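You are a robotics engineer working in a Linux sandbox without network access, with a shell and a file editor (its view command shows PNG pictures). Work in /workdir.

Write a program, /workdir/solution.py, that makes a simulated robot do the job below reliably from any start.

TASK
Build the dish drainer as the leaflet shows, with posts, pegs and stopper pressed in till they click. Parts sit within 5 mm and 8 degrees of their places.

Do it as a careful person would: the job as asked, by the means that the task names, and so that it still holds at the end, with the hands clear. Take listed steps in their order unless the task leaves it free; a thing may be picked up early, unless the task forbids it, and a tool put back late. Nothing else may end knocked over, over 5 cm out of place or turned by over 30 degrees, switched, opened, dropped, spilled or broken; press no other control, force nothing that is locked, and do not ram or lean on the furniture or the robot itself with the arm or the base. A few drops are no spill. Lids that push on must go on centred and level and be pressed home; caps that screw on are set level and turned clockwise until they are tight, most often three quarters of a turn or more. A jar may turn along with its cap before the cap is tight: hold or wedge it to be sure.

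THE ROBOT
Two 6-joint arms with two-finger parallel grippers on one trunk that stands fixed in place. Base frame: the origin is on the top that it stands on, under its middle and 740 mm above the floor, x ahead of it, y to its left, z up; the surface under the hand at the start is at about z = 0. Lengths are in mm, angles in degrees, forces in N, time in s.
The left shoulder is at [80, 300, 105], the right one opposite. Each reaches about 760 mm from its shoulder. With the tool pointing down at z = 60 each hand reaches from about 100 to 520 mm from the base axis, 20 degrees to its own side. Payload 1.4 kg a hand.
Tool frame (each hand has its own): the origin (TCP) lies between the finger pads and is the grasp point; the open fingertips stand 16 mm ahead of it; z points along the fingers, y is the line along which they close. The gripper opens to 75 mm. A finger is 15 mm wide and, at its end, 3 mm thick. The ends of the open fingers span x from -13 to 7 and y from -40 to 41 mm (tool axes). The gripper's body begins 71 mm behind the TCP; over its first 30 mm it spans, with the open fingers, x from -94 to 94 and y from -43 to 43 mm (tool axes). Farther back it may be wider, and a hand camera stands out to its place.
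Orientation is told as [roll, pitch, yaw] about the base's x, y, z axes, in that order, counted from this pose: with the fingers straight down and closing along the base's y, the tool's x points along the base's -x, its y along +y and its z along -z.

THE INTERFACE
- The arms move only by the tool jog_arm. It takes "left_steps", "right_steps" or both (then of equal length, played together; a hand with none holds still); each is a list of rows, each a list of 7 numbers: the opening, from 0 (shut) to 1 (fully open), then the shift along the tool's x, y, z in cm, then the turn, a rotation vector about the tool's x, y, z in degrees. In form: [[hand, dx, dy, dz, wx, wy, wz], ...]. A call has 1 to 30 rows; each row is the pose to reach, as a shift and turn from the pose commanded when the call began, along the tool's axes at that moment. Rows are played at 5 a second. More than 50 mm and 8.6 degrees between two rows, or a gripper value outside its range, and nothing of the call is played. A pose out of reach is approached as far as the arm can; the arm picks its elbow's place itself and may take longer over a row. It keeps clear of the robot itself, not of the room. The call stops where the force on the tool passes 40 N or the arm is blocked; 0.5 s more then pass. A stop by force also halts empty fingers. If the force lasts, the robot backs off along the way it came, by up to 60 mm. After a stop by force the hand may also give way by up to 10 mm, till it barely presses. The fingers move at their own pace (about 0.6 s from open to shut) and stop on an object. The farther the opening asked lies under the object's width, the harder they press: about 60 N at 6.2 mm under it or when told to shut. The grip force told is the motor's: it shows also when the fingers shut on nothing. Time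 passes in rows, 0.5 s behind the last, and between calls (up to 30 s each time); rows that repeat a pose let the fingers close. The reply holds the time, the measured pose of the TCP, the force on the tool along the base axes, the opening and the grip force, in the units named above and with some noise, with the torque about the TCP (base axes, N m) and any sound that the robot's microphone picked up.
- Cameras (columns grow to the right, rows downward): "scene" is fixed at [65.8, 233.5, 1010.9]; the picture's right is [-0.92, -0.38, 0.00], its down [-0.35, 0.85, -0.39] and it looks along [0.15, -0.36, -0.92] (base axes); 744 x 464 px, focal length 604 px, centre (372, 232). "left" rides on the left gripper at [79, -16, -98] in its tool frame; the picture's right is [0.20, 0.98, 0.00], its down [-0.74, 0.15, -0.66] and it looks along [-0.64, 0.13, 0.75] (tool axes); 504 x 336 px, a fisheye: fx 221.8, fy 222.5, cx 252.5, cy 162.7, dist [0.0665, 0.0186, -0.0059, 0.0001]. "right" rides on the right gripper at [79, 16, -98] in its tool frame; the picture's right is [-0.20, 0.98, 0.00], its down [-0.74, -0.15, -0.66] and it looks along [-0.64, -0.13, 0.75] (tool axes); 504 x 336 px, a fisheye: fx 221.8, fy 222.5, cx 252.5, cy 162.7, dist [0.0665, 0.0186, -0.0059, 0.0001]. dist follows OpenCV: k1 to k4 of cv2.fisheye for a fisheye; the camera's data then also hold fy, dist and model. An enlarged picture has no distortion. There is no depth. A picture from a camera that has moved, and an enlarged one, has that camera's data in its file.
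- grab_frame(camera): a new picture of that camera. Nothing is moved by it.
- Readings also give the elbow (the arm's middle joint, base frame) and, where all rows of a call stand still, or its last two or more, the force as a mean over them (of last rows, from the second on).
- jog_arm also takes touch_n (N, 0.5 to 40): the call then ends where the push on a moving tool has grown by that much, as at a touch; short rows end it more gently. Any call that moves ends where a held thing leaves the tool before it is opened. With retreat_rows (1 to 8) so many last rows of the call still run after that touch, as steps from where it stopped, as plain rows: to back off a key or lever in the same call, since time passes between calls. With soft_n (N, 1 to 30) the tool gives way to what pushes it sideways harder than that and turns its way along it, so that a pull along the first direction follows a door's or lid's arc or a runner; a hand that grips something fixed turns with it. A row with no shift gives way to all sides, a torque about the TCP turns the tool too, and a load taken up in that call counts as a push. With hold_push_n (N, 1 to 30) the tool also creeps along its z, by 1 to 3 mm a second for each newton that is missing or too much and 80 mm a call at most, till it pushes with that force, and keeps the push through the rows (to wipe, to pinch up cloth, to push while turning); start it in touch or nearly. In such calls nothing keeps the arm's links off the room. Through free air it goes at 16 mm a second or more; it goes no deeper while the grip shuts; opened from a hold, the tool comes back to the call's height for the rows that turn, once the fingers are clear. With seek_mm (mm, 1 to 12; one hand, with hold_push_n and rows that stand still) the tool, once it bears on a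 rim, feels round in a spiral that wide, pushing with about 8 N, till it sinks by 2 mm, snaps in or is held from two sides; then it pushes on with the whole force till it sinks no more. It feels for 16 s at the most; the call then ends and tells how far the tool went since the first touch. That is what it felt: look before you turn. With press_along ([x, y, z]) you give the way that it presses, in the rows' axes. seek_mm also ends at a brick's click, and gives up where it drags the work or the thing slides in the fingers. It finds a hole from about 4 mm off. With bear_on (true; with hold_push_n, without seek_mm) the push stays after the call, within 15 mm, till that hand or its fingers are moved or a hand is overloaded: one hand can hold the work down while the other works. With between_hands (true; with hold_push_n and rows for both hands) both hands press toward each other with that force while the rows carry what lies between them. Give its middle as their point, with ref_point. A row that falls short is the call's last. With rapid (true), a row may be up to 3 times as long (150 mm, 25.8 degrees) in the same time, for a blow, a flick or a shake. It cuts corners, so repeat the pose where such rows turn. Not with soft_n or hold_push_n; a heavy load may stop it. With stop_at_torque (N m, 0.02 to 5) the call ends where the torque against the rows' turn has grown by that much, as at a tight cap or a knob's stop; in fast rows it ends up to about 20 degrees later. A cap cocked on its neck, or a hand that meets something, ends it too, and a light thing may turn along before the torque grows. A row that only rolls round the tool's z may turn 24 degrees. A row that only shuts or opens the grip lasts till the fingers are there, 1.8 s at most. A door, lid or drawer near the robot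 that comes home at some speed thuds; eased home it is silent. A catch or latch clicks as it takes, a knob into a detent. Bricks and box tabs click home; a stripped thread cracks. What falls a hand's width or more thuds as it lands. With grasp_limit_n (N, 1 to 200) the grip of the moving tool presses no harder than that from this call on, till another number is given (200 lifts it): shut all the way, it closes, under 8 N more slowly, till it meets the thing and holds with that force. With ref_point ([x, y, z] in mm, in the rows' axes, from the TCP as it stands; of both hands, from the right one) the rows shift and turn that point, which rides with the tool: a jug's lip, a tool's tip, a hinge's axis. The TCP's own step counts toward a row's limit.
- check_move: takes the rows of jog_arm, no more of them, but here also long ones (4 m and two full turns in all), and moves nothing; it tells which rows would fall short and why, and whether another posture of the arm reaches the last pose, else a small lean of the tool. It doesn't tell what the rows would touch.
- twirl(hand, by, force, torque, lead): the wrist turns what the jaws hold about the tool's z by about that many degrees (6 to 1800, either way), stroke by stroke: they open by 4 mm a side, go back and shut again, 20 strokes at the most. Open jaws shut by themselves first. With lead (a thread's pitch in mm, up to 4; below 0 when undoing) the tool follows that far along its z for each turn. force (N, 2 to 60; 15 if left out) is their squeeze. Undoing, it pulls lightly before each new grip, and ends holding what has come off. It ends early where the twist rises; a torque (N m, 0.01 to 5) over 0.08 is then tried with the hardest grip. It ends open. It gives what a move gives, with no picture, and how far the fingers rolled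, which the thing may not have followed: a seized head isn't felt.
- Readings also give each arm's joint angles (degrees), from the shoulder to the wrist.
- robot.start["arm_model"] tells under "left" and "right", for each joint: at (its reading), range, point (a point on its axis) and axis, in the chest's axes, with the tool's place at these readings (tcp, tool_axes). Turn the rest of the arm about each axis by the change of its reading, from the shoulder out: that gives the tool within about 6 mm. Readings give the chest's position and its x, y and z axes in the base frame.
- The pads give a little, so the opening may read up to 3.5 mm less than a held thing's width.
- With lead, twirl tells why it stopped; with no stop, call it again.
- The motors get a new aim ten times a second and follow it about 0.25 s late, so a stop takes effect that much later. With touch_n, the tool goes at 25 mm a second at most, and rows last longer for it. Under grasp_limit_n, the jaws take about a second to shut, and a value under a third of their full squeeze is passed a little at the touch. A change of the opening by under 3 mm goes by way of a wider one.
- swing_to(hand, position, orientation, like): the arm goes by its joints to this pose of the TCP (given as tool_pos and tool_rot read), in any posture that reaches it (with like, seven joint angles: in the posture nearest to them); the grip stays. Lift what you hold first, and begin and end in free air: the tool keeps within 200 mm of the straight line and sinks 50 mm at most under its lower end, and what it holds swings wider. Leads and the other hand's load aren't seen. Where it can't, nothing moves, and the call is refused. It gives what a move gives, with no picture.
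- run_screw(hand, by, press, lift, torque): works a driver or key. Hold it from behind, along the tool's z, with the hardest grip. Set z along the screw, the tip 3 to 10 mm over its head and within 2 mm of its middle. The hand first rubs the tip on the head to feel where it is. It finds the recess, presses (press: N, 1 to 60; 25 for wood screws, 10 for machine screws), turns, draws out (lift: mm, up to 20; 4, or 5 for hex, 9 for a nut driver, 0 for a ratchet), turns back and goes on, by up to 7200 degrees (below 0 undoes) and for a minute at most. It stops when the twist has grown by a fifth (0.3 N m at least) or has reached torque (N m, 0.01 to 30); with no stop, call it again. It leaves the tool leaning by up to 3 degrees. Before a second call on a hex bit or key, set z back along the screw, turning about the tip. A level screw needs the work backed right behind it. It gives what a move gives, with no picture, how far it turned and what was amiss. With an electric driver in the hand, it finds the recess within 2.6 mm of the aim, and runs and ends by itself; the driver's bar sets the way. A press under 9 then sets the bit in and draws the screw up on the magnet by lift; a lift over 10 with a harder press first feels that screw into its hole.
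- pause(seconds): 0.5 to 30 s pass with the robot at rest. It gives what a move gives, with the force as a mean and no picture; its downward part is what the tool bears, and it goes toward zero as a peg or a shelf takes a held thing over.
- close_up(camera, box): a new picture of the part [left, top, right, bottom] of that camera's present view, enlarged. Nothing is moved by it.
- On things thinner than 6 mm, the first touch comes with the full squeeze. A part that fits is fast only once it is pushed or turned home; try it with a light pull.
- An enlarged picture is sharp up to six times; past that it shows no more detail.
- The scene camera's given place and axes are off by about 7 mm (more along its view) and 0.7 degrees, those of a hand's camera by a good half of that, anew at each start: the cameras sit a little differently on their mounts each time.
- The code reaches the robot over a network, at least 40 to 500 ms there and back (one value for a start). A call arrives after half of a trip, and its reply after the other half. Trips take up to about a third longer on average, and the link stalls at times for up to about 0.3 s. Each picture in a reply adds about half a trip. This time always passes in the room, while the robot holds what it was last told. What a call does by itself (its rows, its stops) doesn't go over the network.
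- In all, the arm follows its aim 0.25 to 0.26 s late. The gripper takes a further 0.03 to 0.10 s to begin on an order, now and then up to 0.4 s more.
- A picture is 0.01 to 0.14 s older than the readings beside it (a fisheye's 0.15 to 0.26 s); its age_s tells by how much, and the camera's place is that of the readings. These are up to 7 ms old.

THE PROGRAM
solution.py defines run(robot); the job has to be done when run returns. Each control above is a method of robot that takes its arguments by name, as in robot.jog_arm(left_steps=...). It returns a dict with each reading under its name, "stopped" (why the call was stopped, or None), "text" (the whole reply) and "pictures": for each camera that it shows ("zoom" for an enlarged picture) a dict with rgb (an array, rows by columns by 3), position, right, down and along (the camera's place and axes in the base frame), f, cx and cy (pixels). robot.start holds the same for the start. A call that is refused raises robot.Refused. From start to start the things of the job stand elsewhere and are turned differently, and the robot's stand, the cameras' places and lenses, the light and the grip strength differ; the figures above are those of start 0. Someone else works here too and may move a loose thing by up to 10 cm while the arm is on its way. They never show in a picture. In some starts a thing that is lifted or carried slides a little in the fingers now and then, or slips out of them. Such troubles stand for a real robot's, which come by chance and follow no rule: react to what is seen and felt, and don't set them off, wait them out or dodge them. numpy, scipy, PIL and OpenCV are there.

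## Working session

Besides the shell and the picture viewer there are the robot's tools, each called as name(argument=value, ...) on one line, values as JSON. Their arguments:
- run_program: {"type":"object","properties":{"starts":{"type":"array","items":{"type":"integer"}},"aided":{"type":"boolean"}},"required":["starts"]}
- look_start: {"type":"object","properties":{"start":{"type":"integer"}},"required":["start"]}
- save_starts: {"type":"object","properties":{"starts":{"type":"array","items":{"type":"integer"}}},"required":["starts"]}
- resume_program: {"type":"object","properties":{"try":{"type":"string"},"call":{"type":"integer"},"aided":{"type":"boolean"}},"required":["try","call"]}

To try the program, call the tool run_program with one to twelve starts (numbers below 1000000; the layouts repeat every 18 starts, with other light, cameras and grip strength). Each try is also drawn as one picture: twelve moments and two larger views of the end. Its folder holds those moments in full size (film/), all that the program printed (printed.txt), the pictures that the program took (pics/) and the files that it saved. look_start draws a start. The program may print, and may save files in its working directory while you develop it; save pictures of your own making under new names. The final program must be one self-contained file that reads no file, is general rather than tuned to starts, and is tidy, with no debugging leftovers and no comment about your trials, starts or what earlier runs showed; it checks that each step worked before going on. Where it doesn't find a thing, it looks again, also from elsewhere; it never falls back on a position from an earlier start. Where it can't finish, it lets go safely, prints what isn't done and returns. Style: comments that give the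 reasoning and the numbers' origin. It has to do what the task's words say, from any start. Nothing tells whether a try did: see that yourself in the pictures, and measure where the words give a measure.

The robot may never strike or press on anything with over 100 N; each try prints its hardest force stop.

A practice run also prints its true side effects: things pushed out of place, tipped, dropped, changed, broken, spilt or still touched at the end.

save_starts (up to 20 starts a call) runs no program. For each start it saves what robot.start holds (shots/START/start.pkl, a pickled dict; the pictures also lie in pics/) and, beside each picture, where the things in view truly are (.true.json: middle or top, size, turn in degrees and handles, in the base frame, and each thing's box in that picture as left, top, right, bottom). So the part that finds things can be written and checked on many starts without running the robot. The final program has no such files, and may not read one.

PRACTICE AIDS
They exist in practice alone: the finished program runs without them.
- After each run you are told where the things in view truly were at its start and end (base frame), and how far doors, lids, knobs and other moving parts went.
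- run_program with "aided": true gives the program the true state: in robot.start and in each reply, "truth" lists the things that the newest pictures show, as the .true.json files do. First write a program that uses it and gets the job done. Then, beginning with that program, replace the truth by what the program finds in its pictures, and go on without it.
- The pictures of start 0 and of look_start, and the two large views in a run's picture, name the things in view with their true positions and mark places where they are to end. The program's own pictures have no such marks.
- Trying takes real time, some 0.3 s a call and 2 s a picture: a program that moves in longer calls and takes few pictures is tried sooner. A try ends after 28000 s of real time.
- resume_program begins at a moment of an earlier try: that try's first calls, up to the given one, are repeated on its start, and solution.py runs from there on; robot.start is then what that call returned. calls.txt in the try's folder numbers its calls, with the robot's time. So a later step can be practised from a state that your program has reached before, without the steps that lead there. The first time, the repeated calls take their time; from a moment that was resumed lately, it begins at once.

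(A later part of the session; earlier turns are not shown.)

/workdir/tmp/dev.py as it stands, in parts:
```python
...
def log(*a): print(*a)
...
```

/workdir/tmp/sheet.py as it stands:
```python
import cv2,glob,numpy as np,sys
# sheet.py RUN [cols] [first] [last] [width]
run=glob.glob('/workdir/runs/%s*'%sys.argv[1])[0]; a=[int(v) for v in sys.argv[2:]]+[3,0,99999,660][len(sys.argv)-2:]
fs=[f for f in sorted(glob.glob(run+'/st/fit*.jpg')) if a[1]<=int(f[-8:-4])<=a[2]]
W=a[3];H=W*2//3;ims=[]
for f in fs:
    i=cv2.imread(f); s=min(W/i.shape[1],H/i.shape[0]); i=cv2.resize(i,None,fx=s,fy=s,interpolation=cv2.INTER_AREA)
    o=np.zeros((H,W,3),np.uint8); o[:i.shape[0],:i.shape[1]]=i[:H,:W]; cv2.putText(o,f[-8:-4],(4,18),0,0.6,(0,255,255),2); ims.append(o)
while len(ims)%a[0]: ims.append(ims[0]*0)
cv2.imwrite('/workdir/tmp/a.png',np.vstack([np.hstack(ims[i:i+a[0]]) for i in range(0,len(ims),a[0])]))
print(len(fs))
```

run_program(starts=[83,84,85,86,87,88,89,90,91,92,93,94])

```text
start 83: the program ran to its end; ended at 963 s after 397 calls; force stops 0; side effects: none; picture: runs/035_start83/film.png
truly, at the start (base frame, mm): drip tray middle [423.0, -304.0, 11.0], turned -91.0 degrees; plate hoop middle [314.0, -546.0, 47.0], turned -1.0 degrees; plate hoop middle [350.0, -546.0, 47.0], turned -1.0 degrees; plate hoop middle [386.0, -547.0, 47.0], turned -1.0 degrees; plate hoop middle [422.0, -547.0, 47.0], turned -1.0 degrees; plate hoop middle [458.0, -548.0, 47.0], turned -1.0 degrees; plate hoop middle [494.0, -548.0, 47.0], turned -1.0 degrees; cutlery cup middle [219.0, -621.0, 40.0], turned 11.0 degrees; cutlery cup middle [101.0, -459.0, 40.0], turned 169.0 degrees; long rail middle [212.0, -336.0, 7.0], turned -94.0 degrees; short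 rail middle [406.0, -105.0, 7.0], turned -3.0 degrees; long rail middle [264.0, -291.0, 7.0], turned -91.0 degrees; short rail middle [461.0, -57.0, 7.0], turned 0.0 degrees; corner post middle [197.0, 21.0, 50.0], turned 88.0 degrees; corner post middle [241.0, 20.0, 50.0], turned 88.0 degrees; corner post middle [285.0, 18.0, 50.0], turned 88.0 degrees
truly, at the end (base frame, mm): drip tray middle [424.0, -304.0, 11.0], turned -92.0 degrees; plate hoop middle [424.0, -320.0, 47.0], turned 89.0 degrees; plate hoop middle [424.0, -294.0, 47.0], turned 89.0 degrees; plate hoop middle [424.0, -267.0, 47.0], turned 89.0 degrees; plate hoop middle [425.0, -240.0, 47.0], turned 88.0 degrees; plate hoop middle [426.0, -213.0, 47.0], turned 88.0 degrees; plate hoop middle [427.0, -185.0, 47.0], turned 89.0 degrees; cutlery cup middle [388.0, -407.0, 45.0], turned 89.0 degrees; cutlery cup middle [455.0, -408.0, 45.0], turned 88.0 degrees; long rail middle [507.0, -306.0, 68.0], turned -92.0 degrees; short rail middle [427.0, -160.0, 82.0], turned -2.0 degrees; long rail middle [341.0, -302.0, 68.0], turned -91.0 degrees; short rail middle [419.0, -447.0, 82.0], turned -2.0 degrees; corner post middle [503.0, -449.0, 50.0], turned 60.0 degrees; corner post middle [337.0, -444.0, 50.0], turned 44.0 degrees; corner post middle [511.0, -163.0, 50.0], turned 14.0 degrees
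The dish drainer is built.

start 84: the program ran to its end; ended at 1043 s after 454 calls; force stops 0; side effects: none; picture: runs/035_start84/film.png
truly, at the start (base frame, mm): drip tray middle [375.0, -110.0, 11.0], turned -97.0 degrees; plate hoop middle [277.0, -381.0, 47.0], turned 5.0 degrees; plate hoop middle [313.0, -378.0, 47.0], turned 5.0 degrees; plate hoop middle [349.0, -375.0, 47.0], turned 5.0 degrees; plate hoop middle [385.0, -372.0, 47.0], turned 5.0 degrees; plate hoop middle [421.0, -369.0, 47.0], turned 5.0 degrees; plate hoop middle [457.0, -366.0, 47.0], turned 5.0 degrees; cutlery cup middle [112.0, -179.0, 40.0], turned 26.0 degrees; cutlery cup middle [190.0, -394.0, 40.0], turned -99.0 degrees; long rail middle [105.0, 22.0, 7.0], turned -89.0 degrees; short rail middle [405.0, 94.0, 7.0], turned -4.0 degrees; long rail middle [185.0, -38.0, 7.0], turned 88.0 degrees; short rail middle [396.0, 134.0, 7.0], turned 0.0 degrees; corner post middle [292.0, 179.0, 50.0], turned 90.0 degrees; corner post middle [336.0, 179.0, 50.0], turned 90.0 degrees; corner post middle [380.0, 179.0, 50.0], turned 90.0 degrees
truly, at the end (base frame, mm): drip tray middle [376.0, -110.0, 11.0], turned -97.0 degrees; plate hoop middle [374.0, -126.0, 47.0], turned 83.0 degrees; plate hoop middle [378.0, -100.0, 47.0], turned 83.0 degrees; plate hoop middle [381.0, -73.0, 47.0], turned 83.0 degrees; plate hoop middle [384.0, -49.0, 47.0], turned 83.0 degrees; plate hoop middle [387.0, -22.0, 47.0], turned 83.0 degrees; plate hoop middle [390.0, 7.0, 47.0], turned 83.0 degrees; cutlery cup middle [397.0, -216.0, 45.0], turned 83.0 degrees; cutlery cup middle [331.0, -208.0, 45.0], turned 83.0 degrees; long rail middle [459.0, -119.0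, 68.0], turned -97.0 degrees; short rail middle [393.0, 32.0, 82.0], turned -7.0 degrees; long rail middle [294.0, -99.0, 68.0], turned 83.0 degrees; short rail middle [359.0, -251.0, 82.0], turned -7.0 degrees; corner post middle [442.0, -262.0, 50.0], turned 23.0 degrees; corner post middle [277.0, -242.0, 50.0], turned 13.0 degrees; corner post middle [476.0, 22.0, 50.0], turned 75.0 degrees
The dish drainer is built.

start 85: the program ran to its end; ended at 944 s after 437 calls; force stops 0; side effects: none; picture: runs/035_start85/film.png
truly, at the start (base frame, mm): drip tray middle [385.0, -305.0, 11.0], turned -84.0 degrees; plate hoop middle [316.0, -556.0, 47.0], turned 3.0 degrees; plate hoop middle [351.0, -554.0, 47.0], turned 3.0 degrees; plate hoop middle [387.0, -553.0, 47.0], turned 3.0 degrees; plate hoop middle [423.0, -551.0, 47.0], turned 3.0 degrees; plate hoop middle [459.0, -549.0, 47.0], turned 3.0 degrees; plate hoop middle [495.0, -548.0, 47.0], turned 3.0 degrees; cutlery cup middle [229.0, -651.0, 40.0], turned -49.0 degrees; cutlery cup middle [374.0, -653.0, 40.0], turned 92.0 degrees; long rail middle [215.0, -447.0, 7.0], turned -92.0 degrees; short rail middle [425.0, -104.0, 7.0], turned -4.0 degrees; long rail middle [104.0, -517.0, 7.0], turned 70.0 degrees; short rail middle [350.0, -51.0, 7.0], turned -2.0 degrees; corner post middle [219.0, 15.0, 50.0], turned 86.0 degrees; corner post middle [263.0, 12.0, 50.0], turned 86.0 degrees; corner post middle [306.0, 9.0, 50.0], turned 86.0 degrees
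truly, at the end (base frame, mm): drip tray middle [386.0, -305.0, 11.0], turned -84.0 degrees; plate hoop middle [388.0, -322.0, 47.0], turned 97.0 degrees; plate hoop middle [384.0, -295.0, 47.0], turned 97.0 degrees; plate hoop middle [382.0, -268.0, 47.0], turned 97.0 degrees; plate hoop middle [379.0, -241.0, 47.0], turned 96.0 degrees; plate hoop middle [376.0, -214.0, 47.0], turned 97.0 degrees; plate hoop middle [373.0, -188.0, 47.0], turned 96.0 degrees; cutlery cup middle [431.0, -404.0, 45.0], turned 98.0 degrees; cutlery cup middle [363.0, -412.0, 45.0], turned 96.0 degrees; long rail middle [468.0, -295.0, 68.0], turned 96.0 degrees; short rail middle [402.0, -447.0, 82.0], turned 7.0 degrees; long rail middle [303.0, -315.0, 68.0], turned 96.0 degrees; short rail middle [369.0, -163.0, 82.0], turned 6.0 degrees; corner post middle [484.0, -438.0, 50.0], turned 61.0 degrees; corner post middle [319.0, -456.0, 50.0], turned 45.0 degrees; corner post middle [452.0, -154.0, 50.0], turned 97.0 degrees
cup: not where it was: cup
The dish drainer is built.

start 86: the program ran to its end; ended at 1129 s after 456 calls; force stops 0; side effects: none; picture: runs/035_start86/film.png
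truly, at the start (base frame, mm): drip tray middle [410.0, -50.0, 11.0], turned -91.0 degrees; plate hoop middle [332.0, -341.0, 47.0], turned -2.0 degrees; plate hoop middle [368.0, -342.0, 47.0], turned -2.0 degrees; plate hoop middle [404.0, -344.0, 47.0], turned -2.0 degrees; plate hoop middle [440.0, -345.0, 47.0], turned -2.0 degrees; plate hoop middle [476.0, -347.0, 47.0], turned -2.0 degrees; plate hoop middle [512.0, -348.0, 47.0], turned -2.0 degrees; cutlery cup middle [240.0, -395.0, 40.0], turned -68.0 degrees; cutlery cup middle [44.0, -156.0, 40.0], turned -39.0 degrees; long rail middle [215.0, -47.0, 7.0], turned 92.0 degrees; short rail middle [403.0, 144.0, 7.0], turned 3.0 degrees; long rail middle [276.0, -21.0, 7.0], turned -90.0 degrees; short rail middle [396.0, 188.0, 7.0], turned -3.0 degrees; corner post middle [209.0, 239.0, 50.0], turned 91.0 degrees; corner post middle [253.0, 240.0, 50.0], turned 91.0 degrees; corner post middle [297.0, 240.0, 50.0], turned 91.0 degrees
truly, at the end (base frame, mm): drip tray middle [413.0, -50.0, 11.0], turned -90.0 degrees; plate hoop middle [412.0, -67.0, 47.0], turned 90.0 degrees; plate hoop middle [412.0, -40.0, 47.0], turned 90.0 degrees; plate hoop middle [413.0, -13.0, 47.0], turned 90.0 degrees; plate hoop middle [413.0, 14.0, 47.0], turned 90.0 degrees; plate hoop middle [414.0, 41.0, 47.0], turned 90.0 degrees; plate hoop middle [414.0, 68.0, 47.0], turned 89.0 degrees; cutlery cup middle [377.0, -153.0, 45.0], turned -90.0 degrees; cutlery cup middle [446.0, -154.0, 45.0], turned -90.0 degrees; long rail middle [496.0, -51.0, 68.0], turned 89.0 degrees; short rail middle [411.0, -193.0, 82.0], turned 0.0 degrees; long rail middle [330.0, -49.0, 68.0], turned -91.0 degrees; short rail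 middle [413.0, 93.0, 82.0], turned 0.0 degrees; corner post middle [329.0, -192.0, 50.0], turned 14.0 degrees; corner post middle [495.0, -194.0, 50.0], turned 14.0 degrees; corner post middle [497.0, 92.0, 50.0], turned 81.0 degrees
long rail: the long rail slipped out of the fingers
The dish drainer is built.

start 87: the program ran to its end; ended at 980 s after 437 calls; force stops 0; side effects: none; picture: runs/035_start87/film.png
truly, at the start (base frame, mm): drip tray middle [405.0, -304.0, 11.0], turned -88.0 degrees; plate hoop middle [310.0, -614.0, 47.0], turned 8.0 degrees; plate hoop middle [346.0, -609.0, 47.0], turned 8.0 degrees; plate hoop middle [382.0, -604.0, 47.0], turned 8.0 degrees; plate hoop middle [417.0, -599.0, 47.0], turned 8.0 degrees; plate hoop middle [453.0, -594.0, 47.0], turned 8.0 degrees; plate hoop middle [489.0, -589.0, 47.0], turned 8.0 degrees; cutlery cup middle [242.0, -557.0, 40.0], turned -3.0 degrees; cutlery cup middle [104.0, -528.0, 40.0], turned 157.0 degrees; long rail middle [171.0, -322.0, 7.0], turned -87.0 degrees; short rail middle [402.0, -105.0, 7.0], turned -2.0 degrees; long rail middle [247.0, -306.0, 7.0], turned -91.0 degrees; short rail middle [162.0, -94.0, 7.0], turned 165.0 degrees; corner post middle [287.0, -11.0, 50.0], turned 90.0 degrees; corner post middle [331.0, -11.0, 50.0], turned 90.0 degrees; corner post middle [375.0, -11.0, 50.0], turned 90.0 degrees
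truly, at the end (base frame, mm): drip tray middle [406.0, -304.0, 11.0], turned -88.0 degrees; plate hoop middle [407.0, -321.0, 47.0], turned 92.0 degrees; plate hoop middle [406.0, -293.0, 47.0], turned 92.0 degrees; plate hoop middle [405.0, -267.0, 47.0], turned 92.0 degrees; plate hoop middle [404.0, -239.0, 47.0], turned 92.0 degrees; plate hoop middle [403.0, -213.0, 47.0], turned 92.0 degrees; plate hoop middle [402.0, -186.0, 47.0], turned 92.0 degrees; cutlery cup middle [442.0, -406.0, 45.0], turned -88.0 degrees; cutlery cup middle [374.0, -408.0, 45.0], turned -88.0 degrees; long rail middle [323.0, -306.0, 68.0], turned 92.0 degrees; short rail middle [410.0, -446.0, 82.0], turned 2.0 degrees; long rail middle [489.0, -300.0, 68.0], turned 92.0 degrees; short rail middle [401.0, -160.0, 82.0], turned -178.0 degrees; corner post middle [493.0, -444.0, 50.0], turned 56.0 degrees; corner post middle [328.0, -449.0, 50.0], turned 62.0 degrees; corner post middle [484.0, -158.0, 50.0], turned 93.0 degrees
The dish drainer is built.

start 88: the program ran to its end; ended at 1128 s after 442 calls; force stops 0; side effects: none; picture: runs/035_start88/film.png
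truly, at the start (base frame, mm): drip tray middle [412.0, -256.0, 11.0], turned -87.0 degrees; plate hoop middle [307.0, -591.0, 47.0], turned -9.0 degrees; plate hoop middle [342.0, -597.0, 47.0], turned -9.0 degrees; plate hoop middle [378.0, -603.0, 47.0], turned -9.0 degrees; plate hoop middle [413.0, -609.0, 47.0], turned -9.0 degrees; plate hoop middle [449.0, -615.0, 47.0], turned -9.0 degrees; plate hoop middle [484.0, -621.0, 47.0], turned -9.0 degrees; cutlery cup middle [89.0, -445.0, 40.0], turned 64.0 degrees; cutlery cup middle [202.0, -629.0, 40.0], turned 146.0 degrees; long rail middle [199.0, -303.0, 7.0], turned -92.0 degrees; short rail middle [132.0, -161.0, 7.0], turned -96.0 degrees; long rail middle [261.0, -317.0, 7.0], turned -84.0 degrees; short rail middle [396.0, -66.0, 7.0], turned 0.0 degrees; corner post middle [146.0, -22.0, 50.0], turned 91.0 degrees; corner post middle [190.0, -22.0, 50.0], turned 91.0 degrees; corner post middle [234.0, -21.0, 50.0], turned 91.0 degrees
truly, at the end (base frame, mm): drip tray middle [411.0, -256.0, 11.0], turned -88.0 degrees; plate hoop middle [406.0, -138.0, 47.0], turned 92.0 degrees; plate hoop middle [407.0, -165.0, 47.0], turned 93.0 degrees; plate hoop middle [409.0, -192.0, 47.0], turned 92.0 degrees; plate hoop middle [410.0, -219.0, 47.0], turned 93.0 degrees; plate hoop middle [411.0, -246.0, 47.0], turned 92.0 degrees; plate hoop middle [412.0, -273.0, 47.0], turned 92.0 degrees; cutlery cup middle [449.0, -358.0, 45.0], turned 93.0 degrees; cutlery cup middle [382.0, -362.0, 45.0], turned -87.0 degrees; long rail middle [328.0, -259.0, 68.0], turned -88.0 degrees; short rail middle [416.0, -399.0, 82.0], turned -178.0 degrees; long rail middle [493.0, -252.0, 68.0], turned -88.0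 degrees; short rail middle [405.0, -113.0, 82.0], turned 2.0 degrees; corner post middle [334.0, -402.0, 50.0], turned -50.0 degrees; corner post middle [488.0, -110.0, 50.0], turned 93.0 degrees; corner post middle [322.0, -117.0, 50.0], turned 123.0 degrees
The dish drainer is built.

start 89: the program ran to its end; ended at 1085 s after 494 calls; force stops 0; side effects: none; picture: runs/035_start89/film.png
truly, at the start (base frame, mm): drip tray middle [364.0, -259.0, 11.0], turned -90.0 degrees; plate hoop middle [236.0, -557.0, 47.0], turned 2.0 degrees; plate hoop middle [272.0, -556.0, 47.0], turned 2.0 degrees; plate hoop middle [307.0, -555.0, 47.0], turned 2.0 degrees; plate hoop middle [343.0, -554.0, 47.0], turned 2.0 degrees; plate hoop middle [379.0, -553.0, 47.0], turned 2.0 degrees; plate hoop middle [415.0, -552.0, 47.0], turned 2.0 degrees; cutlery cup middle [144.0, -433.0, 40.0], turned -10.0 degrees; cutlery cup middle [96.0, -579.0, 40.0], turned 125.0 degrees; long rail middle [168.0, -171.0, 7.0], turned 84.0 degrees; short rail middle [326.0, -54.0, 7.0], turned -2.0 degrees; long rail middle [225.0, -279.0, 7.0], turned -88.0 degrees; short rail middle [350.0, -10.0, 7.0], turned 2.0 degrees; corner post middle [218.0, 56.0, 50.0], turned 90.0 degrees; corner post middle [262.0, 57.0, 50.0], turned 90.0 degrees; corner post middle [306.0, 57.0, 50.0], turned 90.0 degrees
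truly, at the end (base frame, mm): drip tray middle [363.0, -260.0, 11.0], turned -91.0 degrees; plate hoop middle [363.0, -277.0, 47.0], turned 90.0 degrees; plate hoop middle [364.0, -249.0, 47.0], turned 89.0 degrees; plate hoop middle [363.0, -223.0, 47.0], turned 89.0 degrees; plate hoop middle [364.0, -196.0, 47.0], turned 89.0 degrees; plate hoop middle [365.0, -169.0, 47.0], turned 89.0 degrees; plate hoop middle [365.0, -142.0, 47.0], turned 89.0 degrees; cutlery cup middle [396.0, -363.0, 45.0], turned -91.0 degrees; cutlery cup middle [329.0, -363.0, 45.0], turned -90.0 degrees; long rail middle [280.0, -258.0, 68.0], turned 89.0 degrees; short rail middle [364.0, -117.0, 82.0], turned -1.0 degrees; long rail middle [447.0, -261.0, 68.0], turned 89.0 degrees; short rail middle [362.0, -402.0, 82.0], turned 0.0 degrees; corner post middle [445.0, -403.0, 50.0], turned 60.0 degrees; corner post middle [279.0, -402.0, 50.0], turned 51.0 degrees; corner post middle [448.0, -117.0, 50.0], turned 90.0 degrees
cup: the cup does not go in
The dish drainer is built.

start 90: the program ran to its end; ended at 938 s after 421 calls; force stops 0; side effects: none; picture: runs/035_start90/film.png
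truly, at the start (base frame, mm): drip tray middle [406.0, -110.0, 11.0], turned -93.0 degrees; plate hoop middle [303.0, -387.0, 47.0], turned 8.0 degrees; plate hoop middle [339.0, -382.0, 47.0], turned 8.0 degrees; plate hoop middle [375.0, -377.0, 47.0], turned 8.0 degrees; plate hoop middle [410.0, -372.0, 47.0], turned 8.0 degrees; plate hoop middle [446.0, -367.0, 47.0], turned 8.0 degrees; plate hoop middle [482.0, -362.0, 47.0], turned 8.0 degrees; cutlery cup middle [122.0, -25.0, 40.0], turned -28.0 degrees; cutlery cup middle [116.0, -112.0, 40.0], turned -62.0 degrees; long rail middle [231.0, -123.0, 7.0], turned -90.0 degrees; short rail middle [414.0, 89.0, 7.0], turned -6.0 degrees; long rail middle [267.0, -110.0, 7.0], turned -90.0 degrees; short rail middle [396.0, 134.0, 7.0], turned 0.0 degrees; corner post middle [230.0, 187.0, 50.0], turned 94.0 degrees; corner post middle [274.0, 190.0, 50.0], turned 94.0 degrees; corner post middle [318.0, 193.0, 50.0], turned 94.0 degrees
truly, at the end (base frame, mm): drip tray middle [414.0, -107.0, 11.0], turned -92.0 degrees; plate hoop middle [413.0, -124.0, 47.0], turned 88.0 degrees; plate hoop middle [414.0, -97.0, 47.0], turned 88.0 degrees; plate hoop middle [415.0, -70.0, 47.0], turned 88.0 degrees; plate hoop middle [416.0, -43.0, 47.0], turned 88.0 degrees; plate hoop middle [418.0, -16.0, 47.0], turned 88.0 degrees; plate hoop middle [418.0, 11.0, 47.0], turned 88.0 degrees; cutlery cup middle [444.0, -212.0, 45.0], turned -92.0 degrees; cutlery cup middle [376.0, -210.0, 45.0], turned -92.0 degrees; long rail middle [496.0, -110.0, 68.0], turned -92.0 degrees; short rail middle [409.0, -249.0, 82.0], turned -2.0 degrees; long rail middle [331.0, -104.0, 68.0], turned -92.0 degrees; short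 rail middle [419.0, 37.0, 82.0], turned -2.0 degrees; corner post middle [492.0, -252.0, 50.0], turned 20.0 degrees; corner post middle [326.0, -247.0, 50.0], turned 26.0 degrees; corner post middle [502.0, 33.0, 50.0], turned 73.0 degrees
The dish drainer is built.

start 91: the program ran to its end; ended at 1203 s after 487 calls; force stops 0; side effects: none; picture: runs/035_start91/film.png
truly, at the start (base frame, mm): drip tray middle [419.0, -106.0, 11.0], turned -90.0 degrees; plate hoop middle [270.0, -339.0, 47.0], turned -2.0 degrees; plate hoop middle [306.0, -340.0, 47.0], turned -2.0 degrees; plate hoop middle [342.0, -341.0, 47.0], turned -2.0 degrees; plate hoop middle [378.0, -343.0, 47.0], turned -2.0 degrees; plate hoop middle [414.0, -344.0, 47.0], turned -2.0 degrees; plate hoop middle [450.0, -346.0, 47.0], turned -2.0 degrees; cutlery cup middle [575.0, -408.0, 40.0], turned 144.0 degrees; long rail middle [205.0, -93.0, 7.0], turned -95.0 degrees; short rail middle [396.0, 87.0, 7.0], turned 0.0 degrees; long rail middle [109.0, -84.0, 7.0], turned 85.0 degrees; short rail middle [338.0, 142.0, 7.0], turned 2.0 degrees; corner post middle [278.0, 190.0, 50.0], turned 90.0 degrees; corner post middle [322.0, 190.0, 50.0], turned 90.0 degrees; corner post middle [366.0, 190.0, 50.0], turned 90.0 degrees; corner post middle [410.0, 190.0, 50.0], turned 90.0 degrees
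truly, at the end (base frame, mm): drip tray middle [426.0, -106.0, 11.0], turned -89.0 degrees; plate hoop middle [426.0, -123.0, 47.0], turned 91.0 degrees; plate hoop middle [426.0, -95.0, 47.0], turned 91.0 degrees; plate hoop middle [424.0, -69.0, 47.0], turned 91.0 degrees; plate hoop middle [425.0, -42.0, 47.0], turned 91.0 degrees; plate hoop middle [423.0, -15.0, 47.0], turned 91.0 degrees; plate hoop middle [423.0, 12.0, 47.0], turned 91.0 degrees; cutlery cup middle [461.0, -208.0, 45.0], turned -89.0 degrees; cutlery cup middle [393.0, -210.0, 45.0], turned -90.0 degrees; long rail middle [508.0, -105.0, 68.0], turned -89.0 degrees; short rail middle [422.0, 37.0, 82.0], turned 1.0 degrees; long rail middle [342.0, -107.0, 68.0], turned 91.0 degrees; short rail middle [428.0, -249.0, 82.0], turned 1.0 degrees; corner post middle [511.0, -247.0, 50.0], turned 23.0 degrees; corner post middle [345.0, -250.0, 50.0], turned 23.0 degrees; corner post middle [506.0, 39.0, 50.0], turned 76.0 degrees
The dish drainer is built.

start 92: the program ran to its end; ended at 966 s after 435 calls; force stops 0; side effects: none; picture: runs/035_start92/film.png
truly, at the start (base frame, mm): drip tray middle [411.0, -210.0, 11.0], turned -90.0 degrees; plate hoop middle [346.0, -503.0, 47.0], turned 3.0 degrees; plate hoop middle [382.0, -501.0, 47.0], turned 3.0 degrees; plate hoop middle [418.0, -500.0, 47.0], turned 3.0 degrees; plate hoop middle [454.0, -498.0, 47.0], turned 3.0 degrees; plate hoop middle [490.0, -496.0, 47.0], turned 3.0 degrees; plate hoop middle [526.0, -495.0, 47.0], turned 3.0 degrees; cutlery cup middle [248.0, -504.0, 40.0], turned -86.0 degrees; cutlery cup middle [142.0, -475.0, 40.0], turned -129.0 degrees; long rail middle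 [189.0, -218.0, 7.0], turned -95.0 degrees; short rail middle [308.0, -9.0, 7.0], turned -175.0 degrees; long rail middle [256.0, -258.0, 7.0], turned -84.0 degrees; short rail middle [408.0, 54.0, 7.0], turned -8.0 degrees; corner post middle [296.0, 122.0, 50.0], turned 87.0 degrees; corner post middle [340.0, 120.0, 50.0], turned 87.0 degrees; corner post middle [384.0, 118.0, 50.0], turned 87.0 degrees
truly, at the end (base frame, mm): drip tray middle [428.0, -205.0, 11.0], turned -88.0 degrees; plate hoop middle [429.0, -222.0, 47.0], turned 92.0 degrees; plate hoop middle [428.0, -196.0, 47.0], turned 92.0 degrees; plate hoop middle [427.0, -169.0, 47.0], turned 92.0 degrees; plate hoop middle [426.0, -142.0, 47.0], turned 92.0 degrees; plate hoop middle [424.0, -114.0, 47.0], turned 92.0 degrees; plate hoop middle [423.0, -87.0, 47.0], turned 93.0 degrees; cutlery cup middle [397.0, -310.0, 45.0], turned -88.0 degrees; cutlery cup middle [466.0, -307.0, 45.0], turned -88.0 degrees; long rail middle [510.0, -201.0, 68.0], turned 92.0 degrees; short rail middle [434.0, -348.0, 82.0], turned -178.0 degrees; long rail middle [345.0, -208.0, 68.0], turned -88.0 degrees; short rail middle [421.0, -62.0, 82.0], turned 3.0 degrees; corner post middle [516.0, -345.0, 50.0], turned 8.0 degrees; corner post middle [351.0, -352.0, 50.0], turned 11.0 degrees; corner post middle [505.0, -59.0, 50.0], turned 16.0 degrees
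The dish drainer is built.

start 93: the program ran to its end; ended at 1056 s after 483 calls; force stops 0; side effects: none; picture: runs/035_start93/film.png
truly, at the start (base frame, mm): drip tray middle [354.0, -351.0, 11.0], turned -86.0 degrees; plate hoop middle [259.0, -601.0, 47.0], turned 3.0 degrees; plate hoop middle [295.0, -599.0, 47.0], turned 3.0 degrees; plate hoop middle [331.0, -597.0, 47.0], turned 3.0 degrees; plate hoop middle [366.0, -595.0, 47.0], turned 3.0 degrees; plate hoop middle [402.0, -594.0, 47.0], turned 3.0 degrees; plate hoop middle [438.0, -592.0, 47.0], turned 3.0 degrees; cutlery cup middle [96.0, -581.0, 40.0], turned 134.0 degrees; cutlery cup middle [315.0, -706.0, 40.0], turned 88.0 degrees; long rail middle [181.0, -360.0, 7.0], turned -89.0 degrees; short rail middle [-14.0, -210.0, 7.0], turned -90.0 degrees; long rail middle [217.0, -360.0, 7.0], turned -90.0 degrees; short rail middle [349.0, -130.0, 7.0], turned -1.0 degrees; corner post middle [231.0, -61.0, 50.0], turned 94.0 degrees; corner post middle [275.0, -58.0, 50.0], turned 94.0 degrees; corner post middle [319.0, -55.0, 50.0], turned 94.0 degrees
truly, at the end (base frame, mm): drip tray middle [355.0, -351.0, 11.0], turned -86.0 degrees; plate hoop middle [355.0, -368.0, 47.0], turned 94.0 degrees; plate hoop middle [354.0, -341.0, 47.0], turned 94.0 degrees; plate hoop middle [351.0, -314.0, 47.0], turned 94.0 degrees; plate hoop middle [350.0, -288.0, 47.0], turned 94.0 degrees; plate hoop middle [348.0, -261.0, 47.0], turned 94.0 degrees; plate hoop middle [346.0, -234.0, 47.0], turned 94.0 degrees; cutlery cup middle [396.0, -451.0, 45.0], turned 94.0 degrees; cutlery cup middle [329.0, -458.0, 45.0], turned 95.0 degrees; long rail middle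 [437.0, -344.0, 68.0], turned 94.0 degrees; short rail middle [344.0, -208.0, 82.0], turned -175.0 degrees; long rail middle [272.0, -358.0, 68.0], turned -85.0 degrees; short rail middle [366.0, -494.0, 82.0], turned 4.0 degrees; corner post middle [448.0, -487.0, 50.0], turned 51.0 degrees; corner post middle [283.0, -500.0, 50.0], turned 49.0 degrees; corner post middle [426.0, -202.0, 50.0], turned 88.0 degrees
stopper: not where it was: stopper
stopper: the fingers missed the stopper
stopper: the fingers missed the stopper
stopper: the stopper slipped out of the fingers
The dish drainer is built.

start 94: the program ran to its end; ended at 980 s after 392 calls; force stops 0; side effects: none; picture: runs/035_start94/film.png
truly, at the start (base frame, mm): drip tray middle [363.0, -371.0, 11.0], turned -92.0 degrees; plate hoop middle [258.0, -665.0, 47.0], turned 19.0 degrees; plate hoop middle [292.0, -654.0, 47.0], turned 19.0 degrees; plate hoop middle [326.0, -642.0, 47.0], turned 19.0 degrees; plate hoop middle [361.0, -631.0, 47.0], turned 19.0 degrees; plate hoop middle [395.0, -619.0, 47.0], turned 19.0 degrees; plate hoop middle [429.0, -608.0, 47.0], turned 19.0 degrees; cutlery cup middle [30.0, -464.0, 40.0], turned 57.0 degrees; cutlery cup middle [88.0, -595.0, 40.0], turned 120.0 degrees; long rail middle [153.0, -241.0, 7.0], turned 97.0 degrees; short rail middle [350.0, -175.0, 7.0], turned -2.0 degrees; long rail middle [213.0, -341.0, 7.0], turned -93.0 degrees; short rail middle [427.0, -119.0, 7.0], turned 1.0 degrees; corner post middle [284.0, -28.0, 50.0], turned 90.0 degrees; corner post middle [328.0, -27.0, 50.0], turned 90.0 degrees; corner post middle [372.0, -27.0, 50.0], turned 90.0 degrees
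truly, at the end (base frame, mm): drip tray middle [363.0, -370.0, 11.0], turned -92.0 degrees; plate hoop middle [363.0, -387.0, 47.0], turned 88.0 degrees; plate hoop middle [364.0, -360.0, 47.0], turned 88.0 degrees; plate hoop middle [365.0, -333.0, 47.0], turned 88.0 degrees; plate hoop middle [366.0, -306.0, 47.0], turned 88.0 degrees; plate hoop middle [367.0, -279.0, 47.0], turned 88.0 degrees; plate hoop middle [369.0, -252.0, 47.0], turned 88.0 degrees; cutlery cup middle [392.0, -475.0, 45.0], turned 88.0 degrees; cutlery cup middle [324.0, -472.0, 45.0], turned 87.0 degrees; long rail middle [280.0, -366.0, 68.0], turned 88.0 degrees; short rail middle [369.0, -226.0, 82.0], turned -2.0 degrees; long rail middle [447.0, -373.0, 68.0], turned 88.0 degrees; short rail middle [358.0, -513.0, 82.0], turned -3.0 degrees; corner post middle [440.0, -516.0, 50.0], turned -32.0 degrees; corner post middle [274.0, -509.0, 50.0], turned 19.0 degrees; corner post middle [452.0, -231.0, 50.0], turned 13.0 degrees
The dish drainer is built.
```

```bash
cd /workdir && cat > tmp/contacts.py <<'E'
import re,glob,sys,numpy as np
for f in sorted(glob.glob('/workdir/runs/%s/log.txt'%sys.argv[1])):
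    L=open(f).read().splitlines(); plan=''
    for i,l in enumerate(L):
        if 'PLAN' in l: plan=' '.join(l.split()[3:7])
        if ' lag ' in l:
            F=np.array(re.findall(r'\[([^\[\]]*)\]\s*$',l)[0].split(),float)
            if np.linalg.norm(F)>13:
                print(f.split('/')[3],l.split(']')[0][1:],plan,F,L[i+1].split()[2:5])
E
python3 tmp/contacts.py '035_*'; grep -n "TROUBLE\|leant\|STUCK" runs/035_*/log.txt | cut -c1-160; awk '/done 0 stopper/{exit} {print}' runs/035_start93/log.txt | grep -v " lag \| see \| route \|review" | cut -c1-200 | tail -70
```

```text
runs/035_start85/log.txt:465:[253 813] TROUBLE not where it was: cup
runs/035_start86/log.txt:658:[350 1196] TROUBLE the long rail slipped out of the fingers
runs/035_start89/log.txt:681:[362 1258] TROUBLE the cup does not go in
runs/035_start93/log.txt:80:[20 113] TROUBLE not where it was: stopper
runs/035_start93/log.txt:127:[41 170] TROUBLE the fingers missed the stopper
runs/035_start93/log.txt:177:[64 225] TROUBLE the fingers missed the stopper
runs/035_start93/log.txt:274:[106 393] TROUBLE the stopper slipped out of the fingers
[54 195]   lead stopper [ 108.48 -132.95   27.9 ] [ 0.97 -0.11 -0.21] 0.85 [(0.85, 20)] False False
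[54 195]  look at [ 127.95 -132.18   10.49] ['stopper']
[57 204]   lead stopper [ 110.84 -129.04   13.06] [ 0.98 -0.15 -0.15] 1.0 [(0.9, 29), (0.84, 19)] True (np.float64(1.0193284936479128), True)
[57 204]   lead stopper [ 110.93 -128.71   12.92] [ 0.97 -0.17 -0.17] 0.85 [(0.96, 28), (0.89, 18)] True (np.float64(0.9375992063492063), True)
[57 205]   lead stopper [ 110.8  -129.36   13.06] [ 0.98 -0.14 -0.15] 1.0 [(0.93, 28), (0.84, 19)] True (np.float64(1.0353383458646617), True)
[57 205]   lead stopper [ 110.92 -128.73   12.78] [ 0.97 -0.17 -0.17] 0.85 [(0.96, 28), (0.89, 18)] True (np.float64(0.9375992063492063), True)
[57 205]   lead stopper [ 110.22 -128.48   13.24] [ 0.98 -0.16 -0.15] 0.85 [(0.93, 29), (0.84, 19)] True (np.float64(0.903584392014519), True)
[57 209] PLAN stopper left 18.8 [-7.01  0.    2.12] [0.97 0.   0.26] [ 110.8  -129.36   13.06] [ 0.98 -0.14 -0.15] 18 
[58 213]  near 2.5 20.2
[60 220]  pre [ 1.51 -0.95 -2.4   0.65  0.27  1.06]
[61 222]  at [ 0.68 -0.45  0.47  0.08  0.02  0.06] [-0.7  0.2  2. ]
[62 224]  shut 18.4 [ 0.4  -0.26 -0.07 -0.12  0.02  0.01] [-0.2 -1.4  3.1]
[64 225] TROUBLE the fingers missed the stopper
[64 225] MARK trouble
[77 255]   lead stopper [ 110.91 -129.66   13.06] [ 0.98 -0.11 -0.15] 1.0 [(0.84, 19)] True (np.float64(0.8421052631578947), np.False_)
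[77 256]   lead stopper [ 108.47 -132.08   28.07] [ 0.97 -0.12 -0.22] 0.85 [(0.85, 20)] False False
[77 256]   lead stopper [ 110.94 -128.07   13.2 ] [ 0.97 -0.18 -0.16] 0.85 [(0.84, 19)] True (np.float64(0.7157894736842104), np.False_)
[77 256]   lead stopper [ 129.7  -133.55   38.  ] [-0.  0. -1.] 1.0 [(0.58, 19)] True (np.float64(0.5789473684210527), np.False_)
[77 256]   lead stopper [ 126.2  -138.93   53.06] [ 0.05  0.14 -0.99] 0.85 [(0.45, 20)] False False
[77 256]   lead stopper [ 118.7  -135.23   52.53] [-0.05  0.08 -1.  ] 0.85 [(0.5, 20)] False False
[77 256]  look at [ 127.98 -131.51   10.49] ['stopper']
[80 270]   lead stopper [ 110.66 -128.09   13.06] [ 0.97 -0.17 -0.15] 1.0 [(0.93, 30), (0.84, 19)] True (np.float64(1.037719298245614), True)
[80 270]   lead stopper [ 110.8  -127.67   13.18] [ 0.97 -0.19 -0.16] 0.85 [(0.93, 30), (0.84, 19)] True (np.float64(0.9045614035087719), True)
[80 270]   lead stopper [ 129.59 -133.55   38.  ] [-0.  0. -1.] 1.0 [(0.07, 29), (0.56, 18)] True False
[80 270]   lead stopper [ 110.64 -128.4    13.06] [ 0.98 -0.16 -0.15] 1.0 [(0.9, 30), (0.84, 19)] True (np.float64(1.0210526315789472), True)
[80 270]   lead stopper [ 110.27 -127.95   13.8 ] [ 0.98 -0.16 -0.15] 0.85 [(0.94, 31), (0.84, 19)] True (np.float64(0.9054753820033956), True)
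[80 270]   lead stopper [ 110.74 -127.77   13.09] [ 0.97 -0.18 -0.16] 0.85 [(0.93, 30), (0.84, 19)] True (np.float64(0.9045614035087719), True)
[80 274] PLAN stopper left 20.3 [-7.01  0.    2.12] [0.97 0.   0.26] [ 110.66 -128.09   13.06] [ 0.97 -0.17 -0.15] 18 
[81 278]  near 2.5 20.2
[83 286]  pre [ 2.49  0.04  0.89 -0.03  0.17  0.08]
[84 289]  at [-0.23 -0.17  0.36  0.02  0.05  0.09] [-0.6  1.9  1.7]
[85 292]  shut 8.6 [-0.3   0.67 -0.82 -0.17 -0.09  0.12] [-0.4  1.9  1.4]
[86 294] PLAN stopper right 3.9 [ 0.  0. 42.] [ 0.17  0.   -0.98] [ 110.04 -129.66   37.77] [ 0.97 -0.17 -0.15] 8 HANDOVER
[89 311]  near 3.7 40.0
[92 332]  pre [  3.07  -8.51 -10.25  -3.96  -1.34   0.88]
[95 343]  pre [ 1.11  0.01 -0.27 -0.33  0.14  0.07]
[96 352]  at [ 0.58  1.24 -0.37 -0.03 -0.39 -0.52] [-0.9 -0.7  0.8]
[97 355]  shut 14.3 [ 0.54  0.26 -0.25 -0.02 -0.35 -0.36] [ 0.1 -0.6  1.1]
[99 359]  put cost [0.]
[99 359]  near 1.7 14.0
[102 375]  tips [[-0.8, 0.7, 28.9]] 0.83
[103 381]  aim  [[1.1, 0.2, 17.8]]
[104 387]  tips [[1.5, -0.4, 17.8]] 0.82
[105 392]   text {} | stopped in row 8 (right hand): the held thing left the tool; the commanded pose is now the measured one
[105 392]   STOP stopped in row 8 (right hand): the held thing left the tool; the commanded pose is now the measured one
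[106 393] TROUBLE the stopper slipped out of the fingers
[106 393] MARK trouble
[119 425]   lead stopper [ 375.02 -397.43   38.  ] [ 0.  0. -1.] 1.0 [(0.67, 18)] False []
[119 425]   lead stopper [ 372.94 -398.32    0.  ] [0. 0. 1.] 1.0 [(0.72, 18)] False []
[119 425]   lead stopper [ 374.92 -400.2    38.  ] [-0. -0. -1.] 1.0 [(0.58, 19)] False []
[119 425]   lead stopper [ 367.87 -397.52   22.2 ] [-0.12 -0.01  0.99] 0.85 [(0.74, 19)] True (np.float64(0.6263157894736842), np.False_)
[119 425]   lead stopper [ 368.5  -397.84   52.79] [-0.04 -0.06 -1.  ] 0.85 [(0.76, 17)] False False
[119 425]   lead stopper [ 367.52 -397.79   15.05] [-0.03 -0.    1.  ] 0.85 [(0.72, 18)] False False
[119 426]  look at [ 365.81 -397.66   39.44] ['stopper']
[122 443]   try hole stopper [ 370.57 -398.5     6.77] 0.88 22
[122 445] PLAN stopper right 0.2 [ 0.  0. 38.] [ 0.09  0.   -1.  ] [ 370.33 -398.57    7.53] [-0.01 -0.    1.  ] 18 
[123 447]  near 1.3 20.1
[125 456]  pre [ 0.91  1.39 -0.62  0.47  0.43 -0.2 ]
[126 458]  at [-1.49  0.19 -1.08 -0.18 -0.25 -0.07] [-0.7  0.7  1.6]
[127 460]  shut 14.2 [-1.53 -0.14 -1.08 -0.28 -0.25 -0.17] [-0.8 -0.4  1.4]
[129 466]  put cost [0.03]
[129 466]  near 0.6 14.0
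[131 472]  tips [[-0.4, -0.1, 28.8]] 0.81
[132 476]  aim  [[-0.3, 0.0, 17.7]]
[133 479]  tips [[-0.1, 0.2, 17.8]] 0.81
[134 482]   text {'touch_n': 12} | 
[134 482]  sunk [[-0.6, -0.0, 11.1]] [ 0.3 -0.1  0.3]
[135 486]   text {'hold_push_n': 5, 'press_along': [0.03137372048164018, 0.005834553818679628, 0.999490694126202]} | heard: snap
[135 486]  pushed [[-0.7, -0.4, 0.1]] [ 2.5 -1.1  9.7] True
[135 486]  in [[-0.7, -0.4, 0.1]] [ 2.5 -1.1  9.7] True
```

```bash
cd /workdir && sed -n 55,128p runs/035_start93/log.txt | grep -v " lag \| route \|review" | cut -c1-170 | grep -v "see .* \(tray\|holder\|rack\|rail\|cup\)"; ls runs/035_start93/st | head -40 | tr '\n' ' '; python3 tmp/sheet.py 035_start93 3 15 86 500
```

```text
[12 84]   see left stopper 0.83 15 [ 0.09  0.04 -0.03 -0.    0.   -0.  ] [ 209.49 -141.31   -0.02] True
[14 90]   see right stopper 0.9 19 [ 0.13  0.16  0.07  0.    0.01 -0.01] [ 214.14 -143.45   -0.  ] True
[15 98] PLAN stopper right 0.0 [ 0.  0. 38.] [ 0.17  0.   -0.98] [ 214.14 -143.45   -0.  ] [ 0. -0.  1.] 18 
[16 100]  near 4.9 20.1
[20 112]   see right stopper 0.0 0 [0. 0. 0. 0. 0. 0.] [ 219.15 -150.88   -0.01] False
[20 113] TROUBLE not where it was: stopper
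[20 113] MARK trouble
[32 135]   lead stopper [ 111.26 -131.85   13.06] [ 0.98 -0.1  -0.15] 1.0 [(0.89, 18)] True (np.float64(0.8888888888888888), np.False_)
[32 135]   lead stopper [ 108.7  -134.47   28.26] [ 0.97 -0.11 -0.21] 0.85 [(0.89, 18)] False False
[32 135]   lead stopper [ 126.53 -143.8    51.52] [-0. -0. -1.] 0.85 [(0.21, 14)] False False
[32 136]  look at [ 128.35 -133.55   10.49] ['stopper']
[34 147]   lead stopper [ 110.7  -130.82   13.06] [ 0.98 -0.14 -0.15] 1.0 [(0.96, 24), (0.88, 17)] True (np.float64(1.070343137254902), True)
[34 147]   lead stopper [ 110.73 -129.89   13.06] [ 0.97 -0.18 -0.15] 1.0 [(0.96, 24), (0.89, 18)] True (np.float64(1.073611111111111), True)
[34 147]   lead stopper [ 111.92 -129.46   14.87] [ 0.97 -0.19 -0.18] 0.85 [(0.96, 23), (0.89, 18)] True (np.float64(0.9342995169082126), True)
[34 153] PLAN stopper left 17.3 [-7.01  0.    2.12] [0.97 0.   0.26] [ 110.73 -129.89   13.06] [ 0.97 -0.18 -0.15] 18 
[35 157]  near 2.9 20.2
[37 164]   see left stopper 1.0 38 [ 0.25  0.63 -1.   -0.56  0.15  0.  ] [ 109.99 -129.2    12.9 ] True
[37 164]  pre [ 2.5  -3.19  1.95  0.29  0.27 -0.1 ]
[38 166]  at [ 1.22  0.38  0.29 -0.08 -0.03 -0.25] [-0.3  0.2  2. ]
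[39 167]  shut 19.3 [ 1.03 -0.33 -1.19 -0.19  0.04 -0.27] [-0.7 -0.5  0.6]
[41 170] TROUBLE the fingers missed the stopper
[41 170] MARK trouble
fit0008.jpg fit0010.jpg fit0012.jpg fit0014.jpg fit0015.jpg fit0020.jpg fit0025.jpg fit0032.jpg fit0034.jpg fit0037.jpg fit0047.jpg fit0054.jpg fit0057.jpg fit0060.jpg fit0070.jpg fit0077.jpg fit0080.jpg fit0083.jpg fit0088.jpg fit0092.jpg fit0095.jpg fit0102.jpg fit0104.jpg fit0112.jpg fit0119.jpg fit0122.jpg fit0125.jpg fit0131.jpg fit0133.jpg fit0139.jpg fit0142.jpg fit0148.jpg fit0150.jpg fit0152.jpg fit0158.jpg fit0159.jpg fit0162.jpg fit0168.jpg fit0170.jpg fit0176.jpg 14
```

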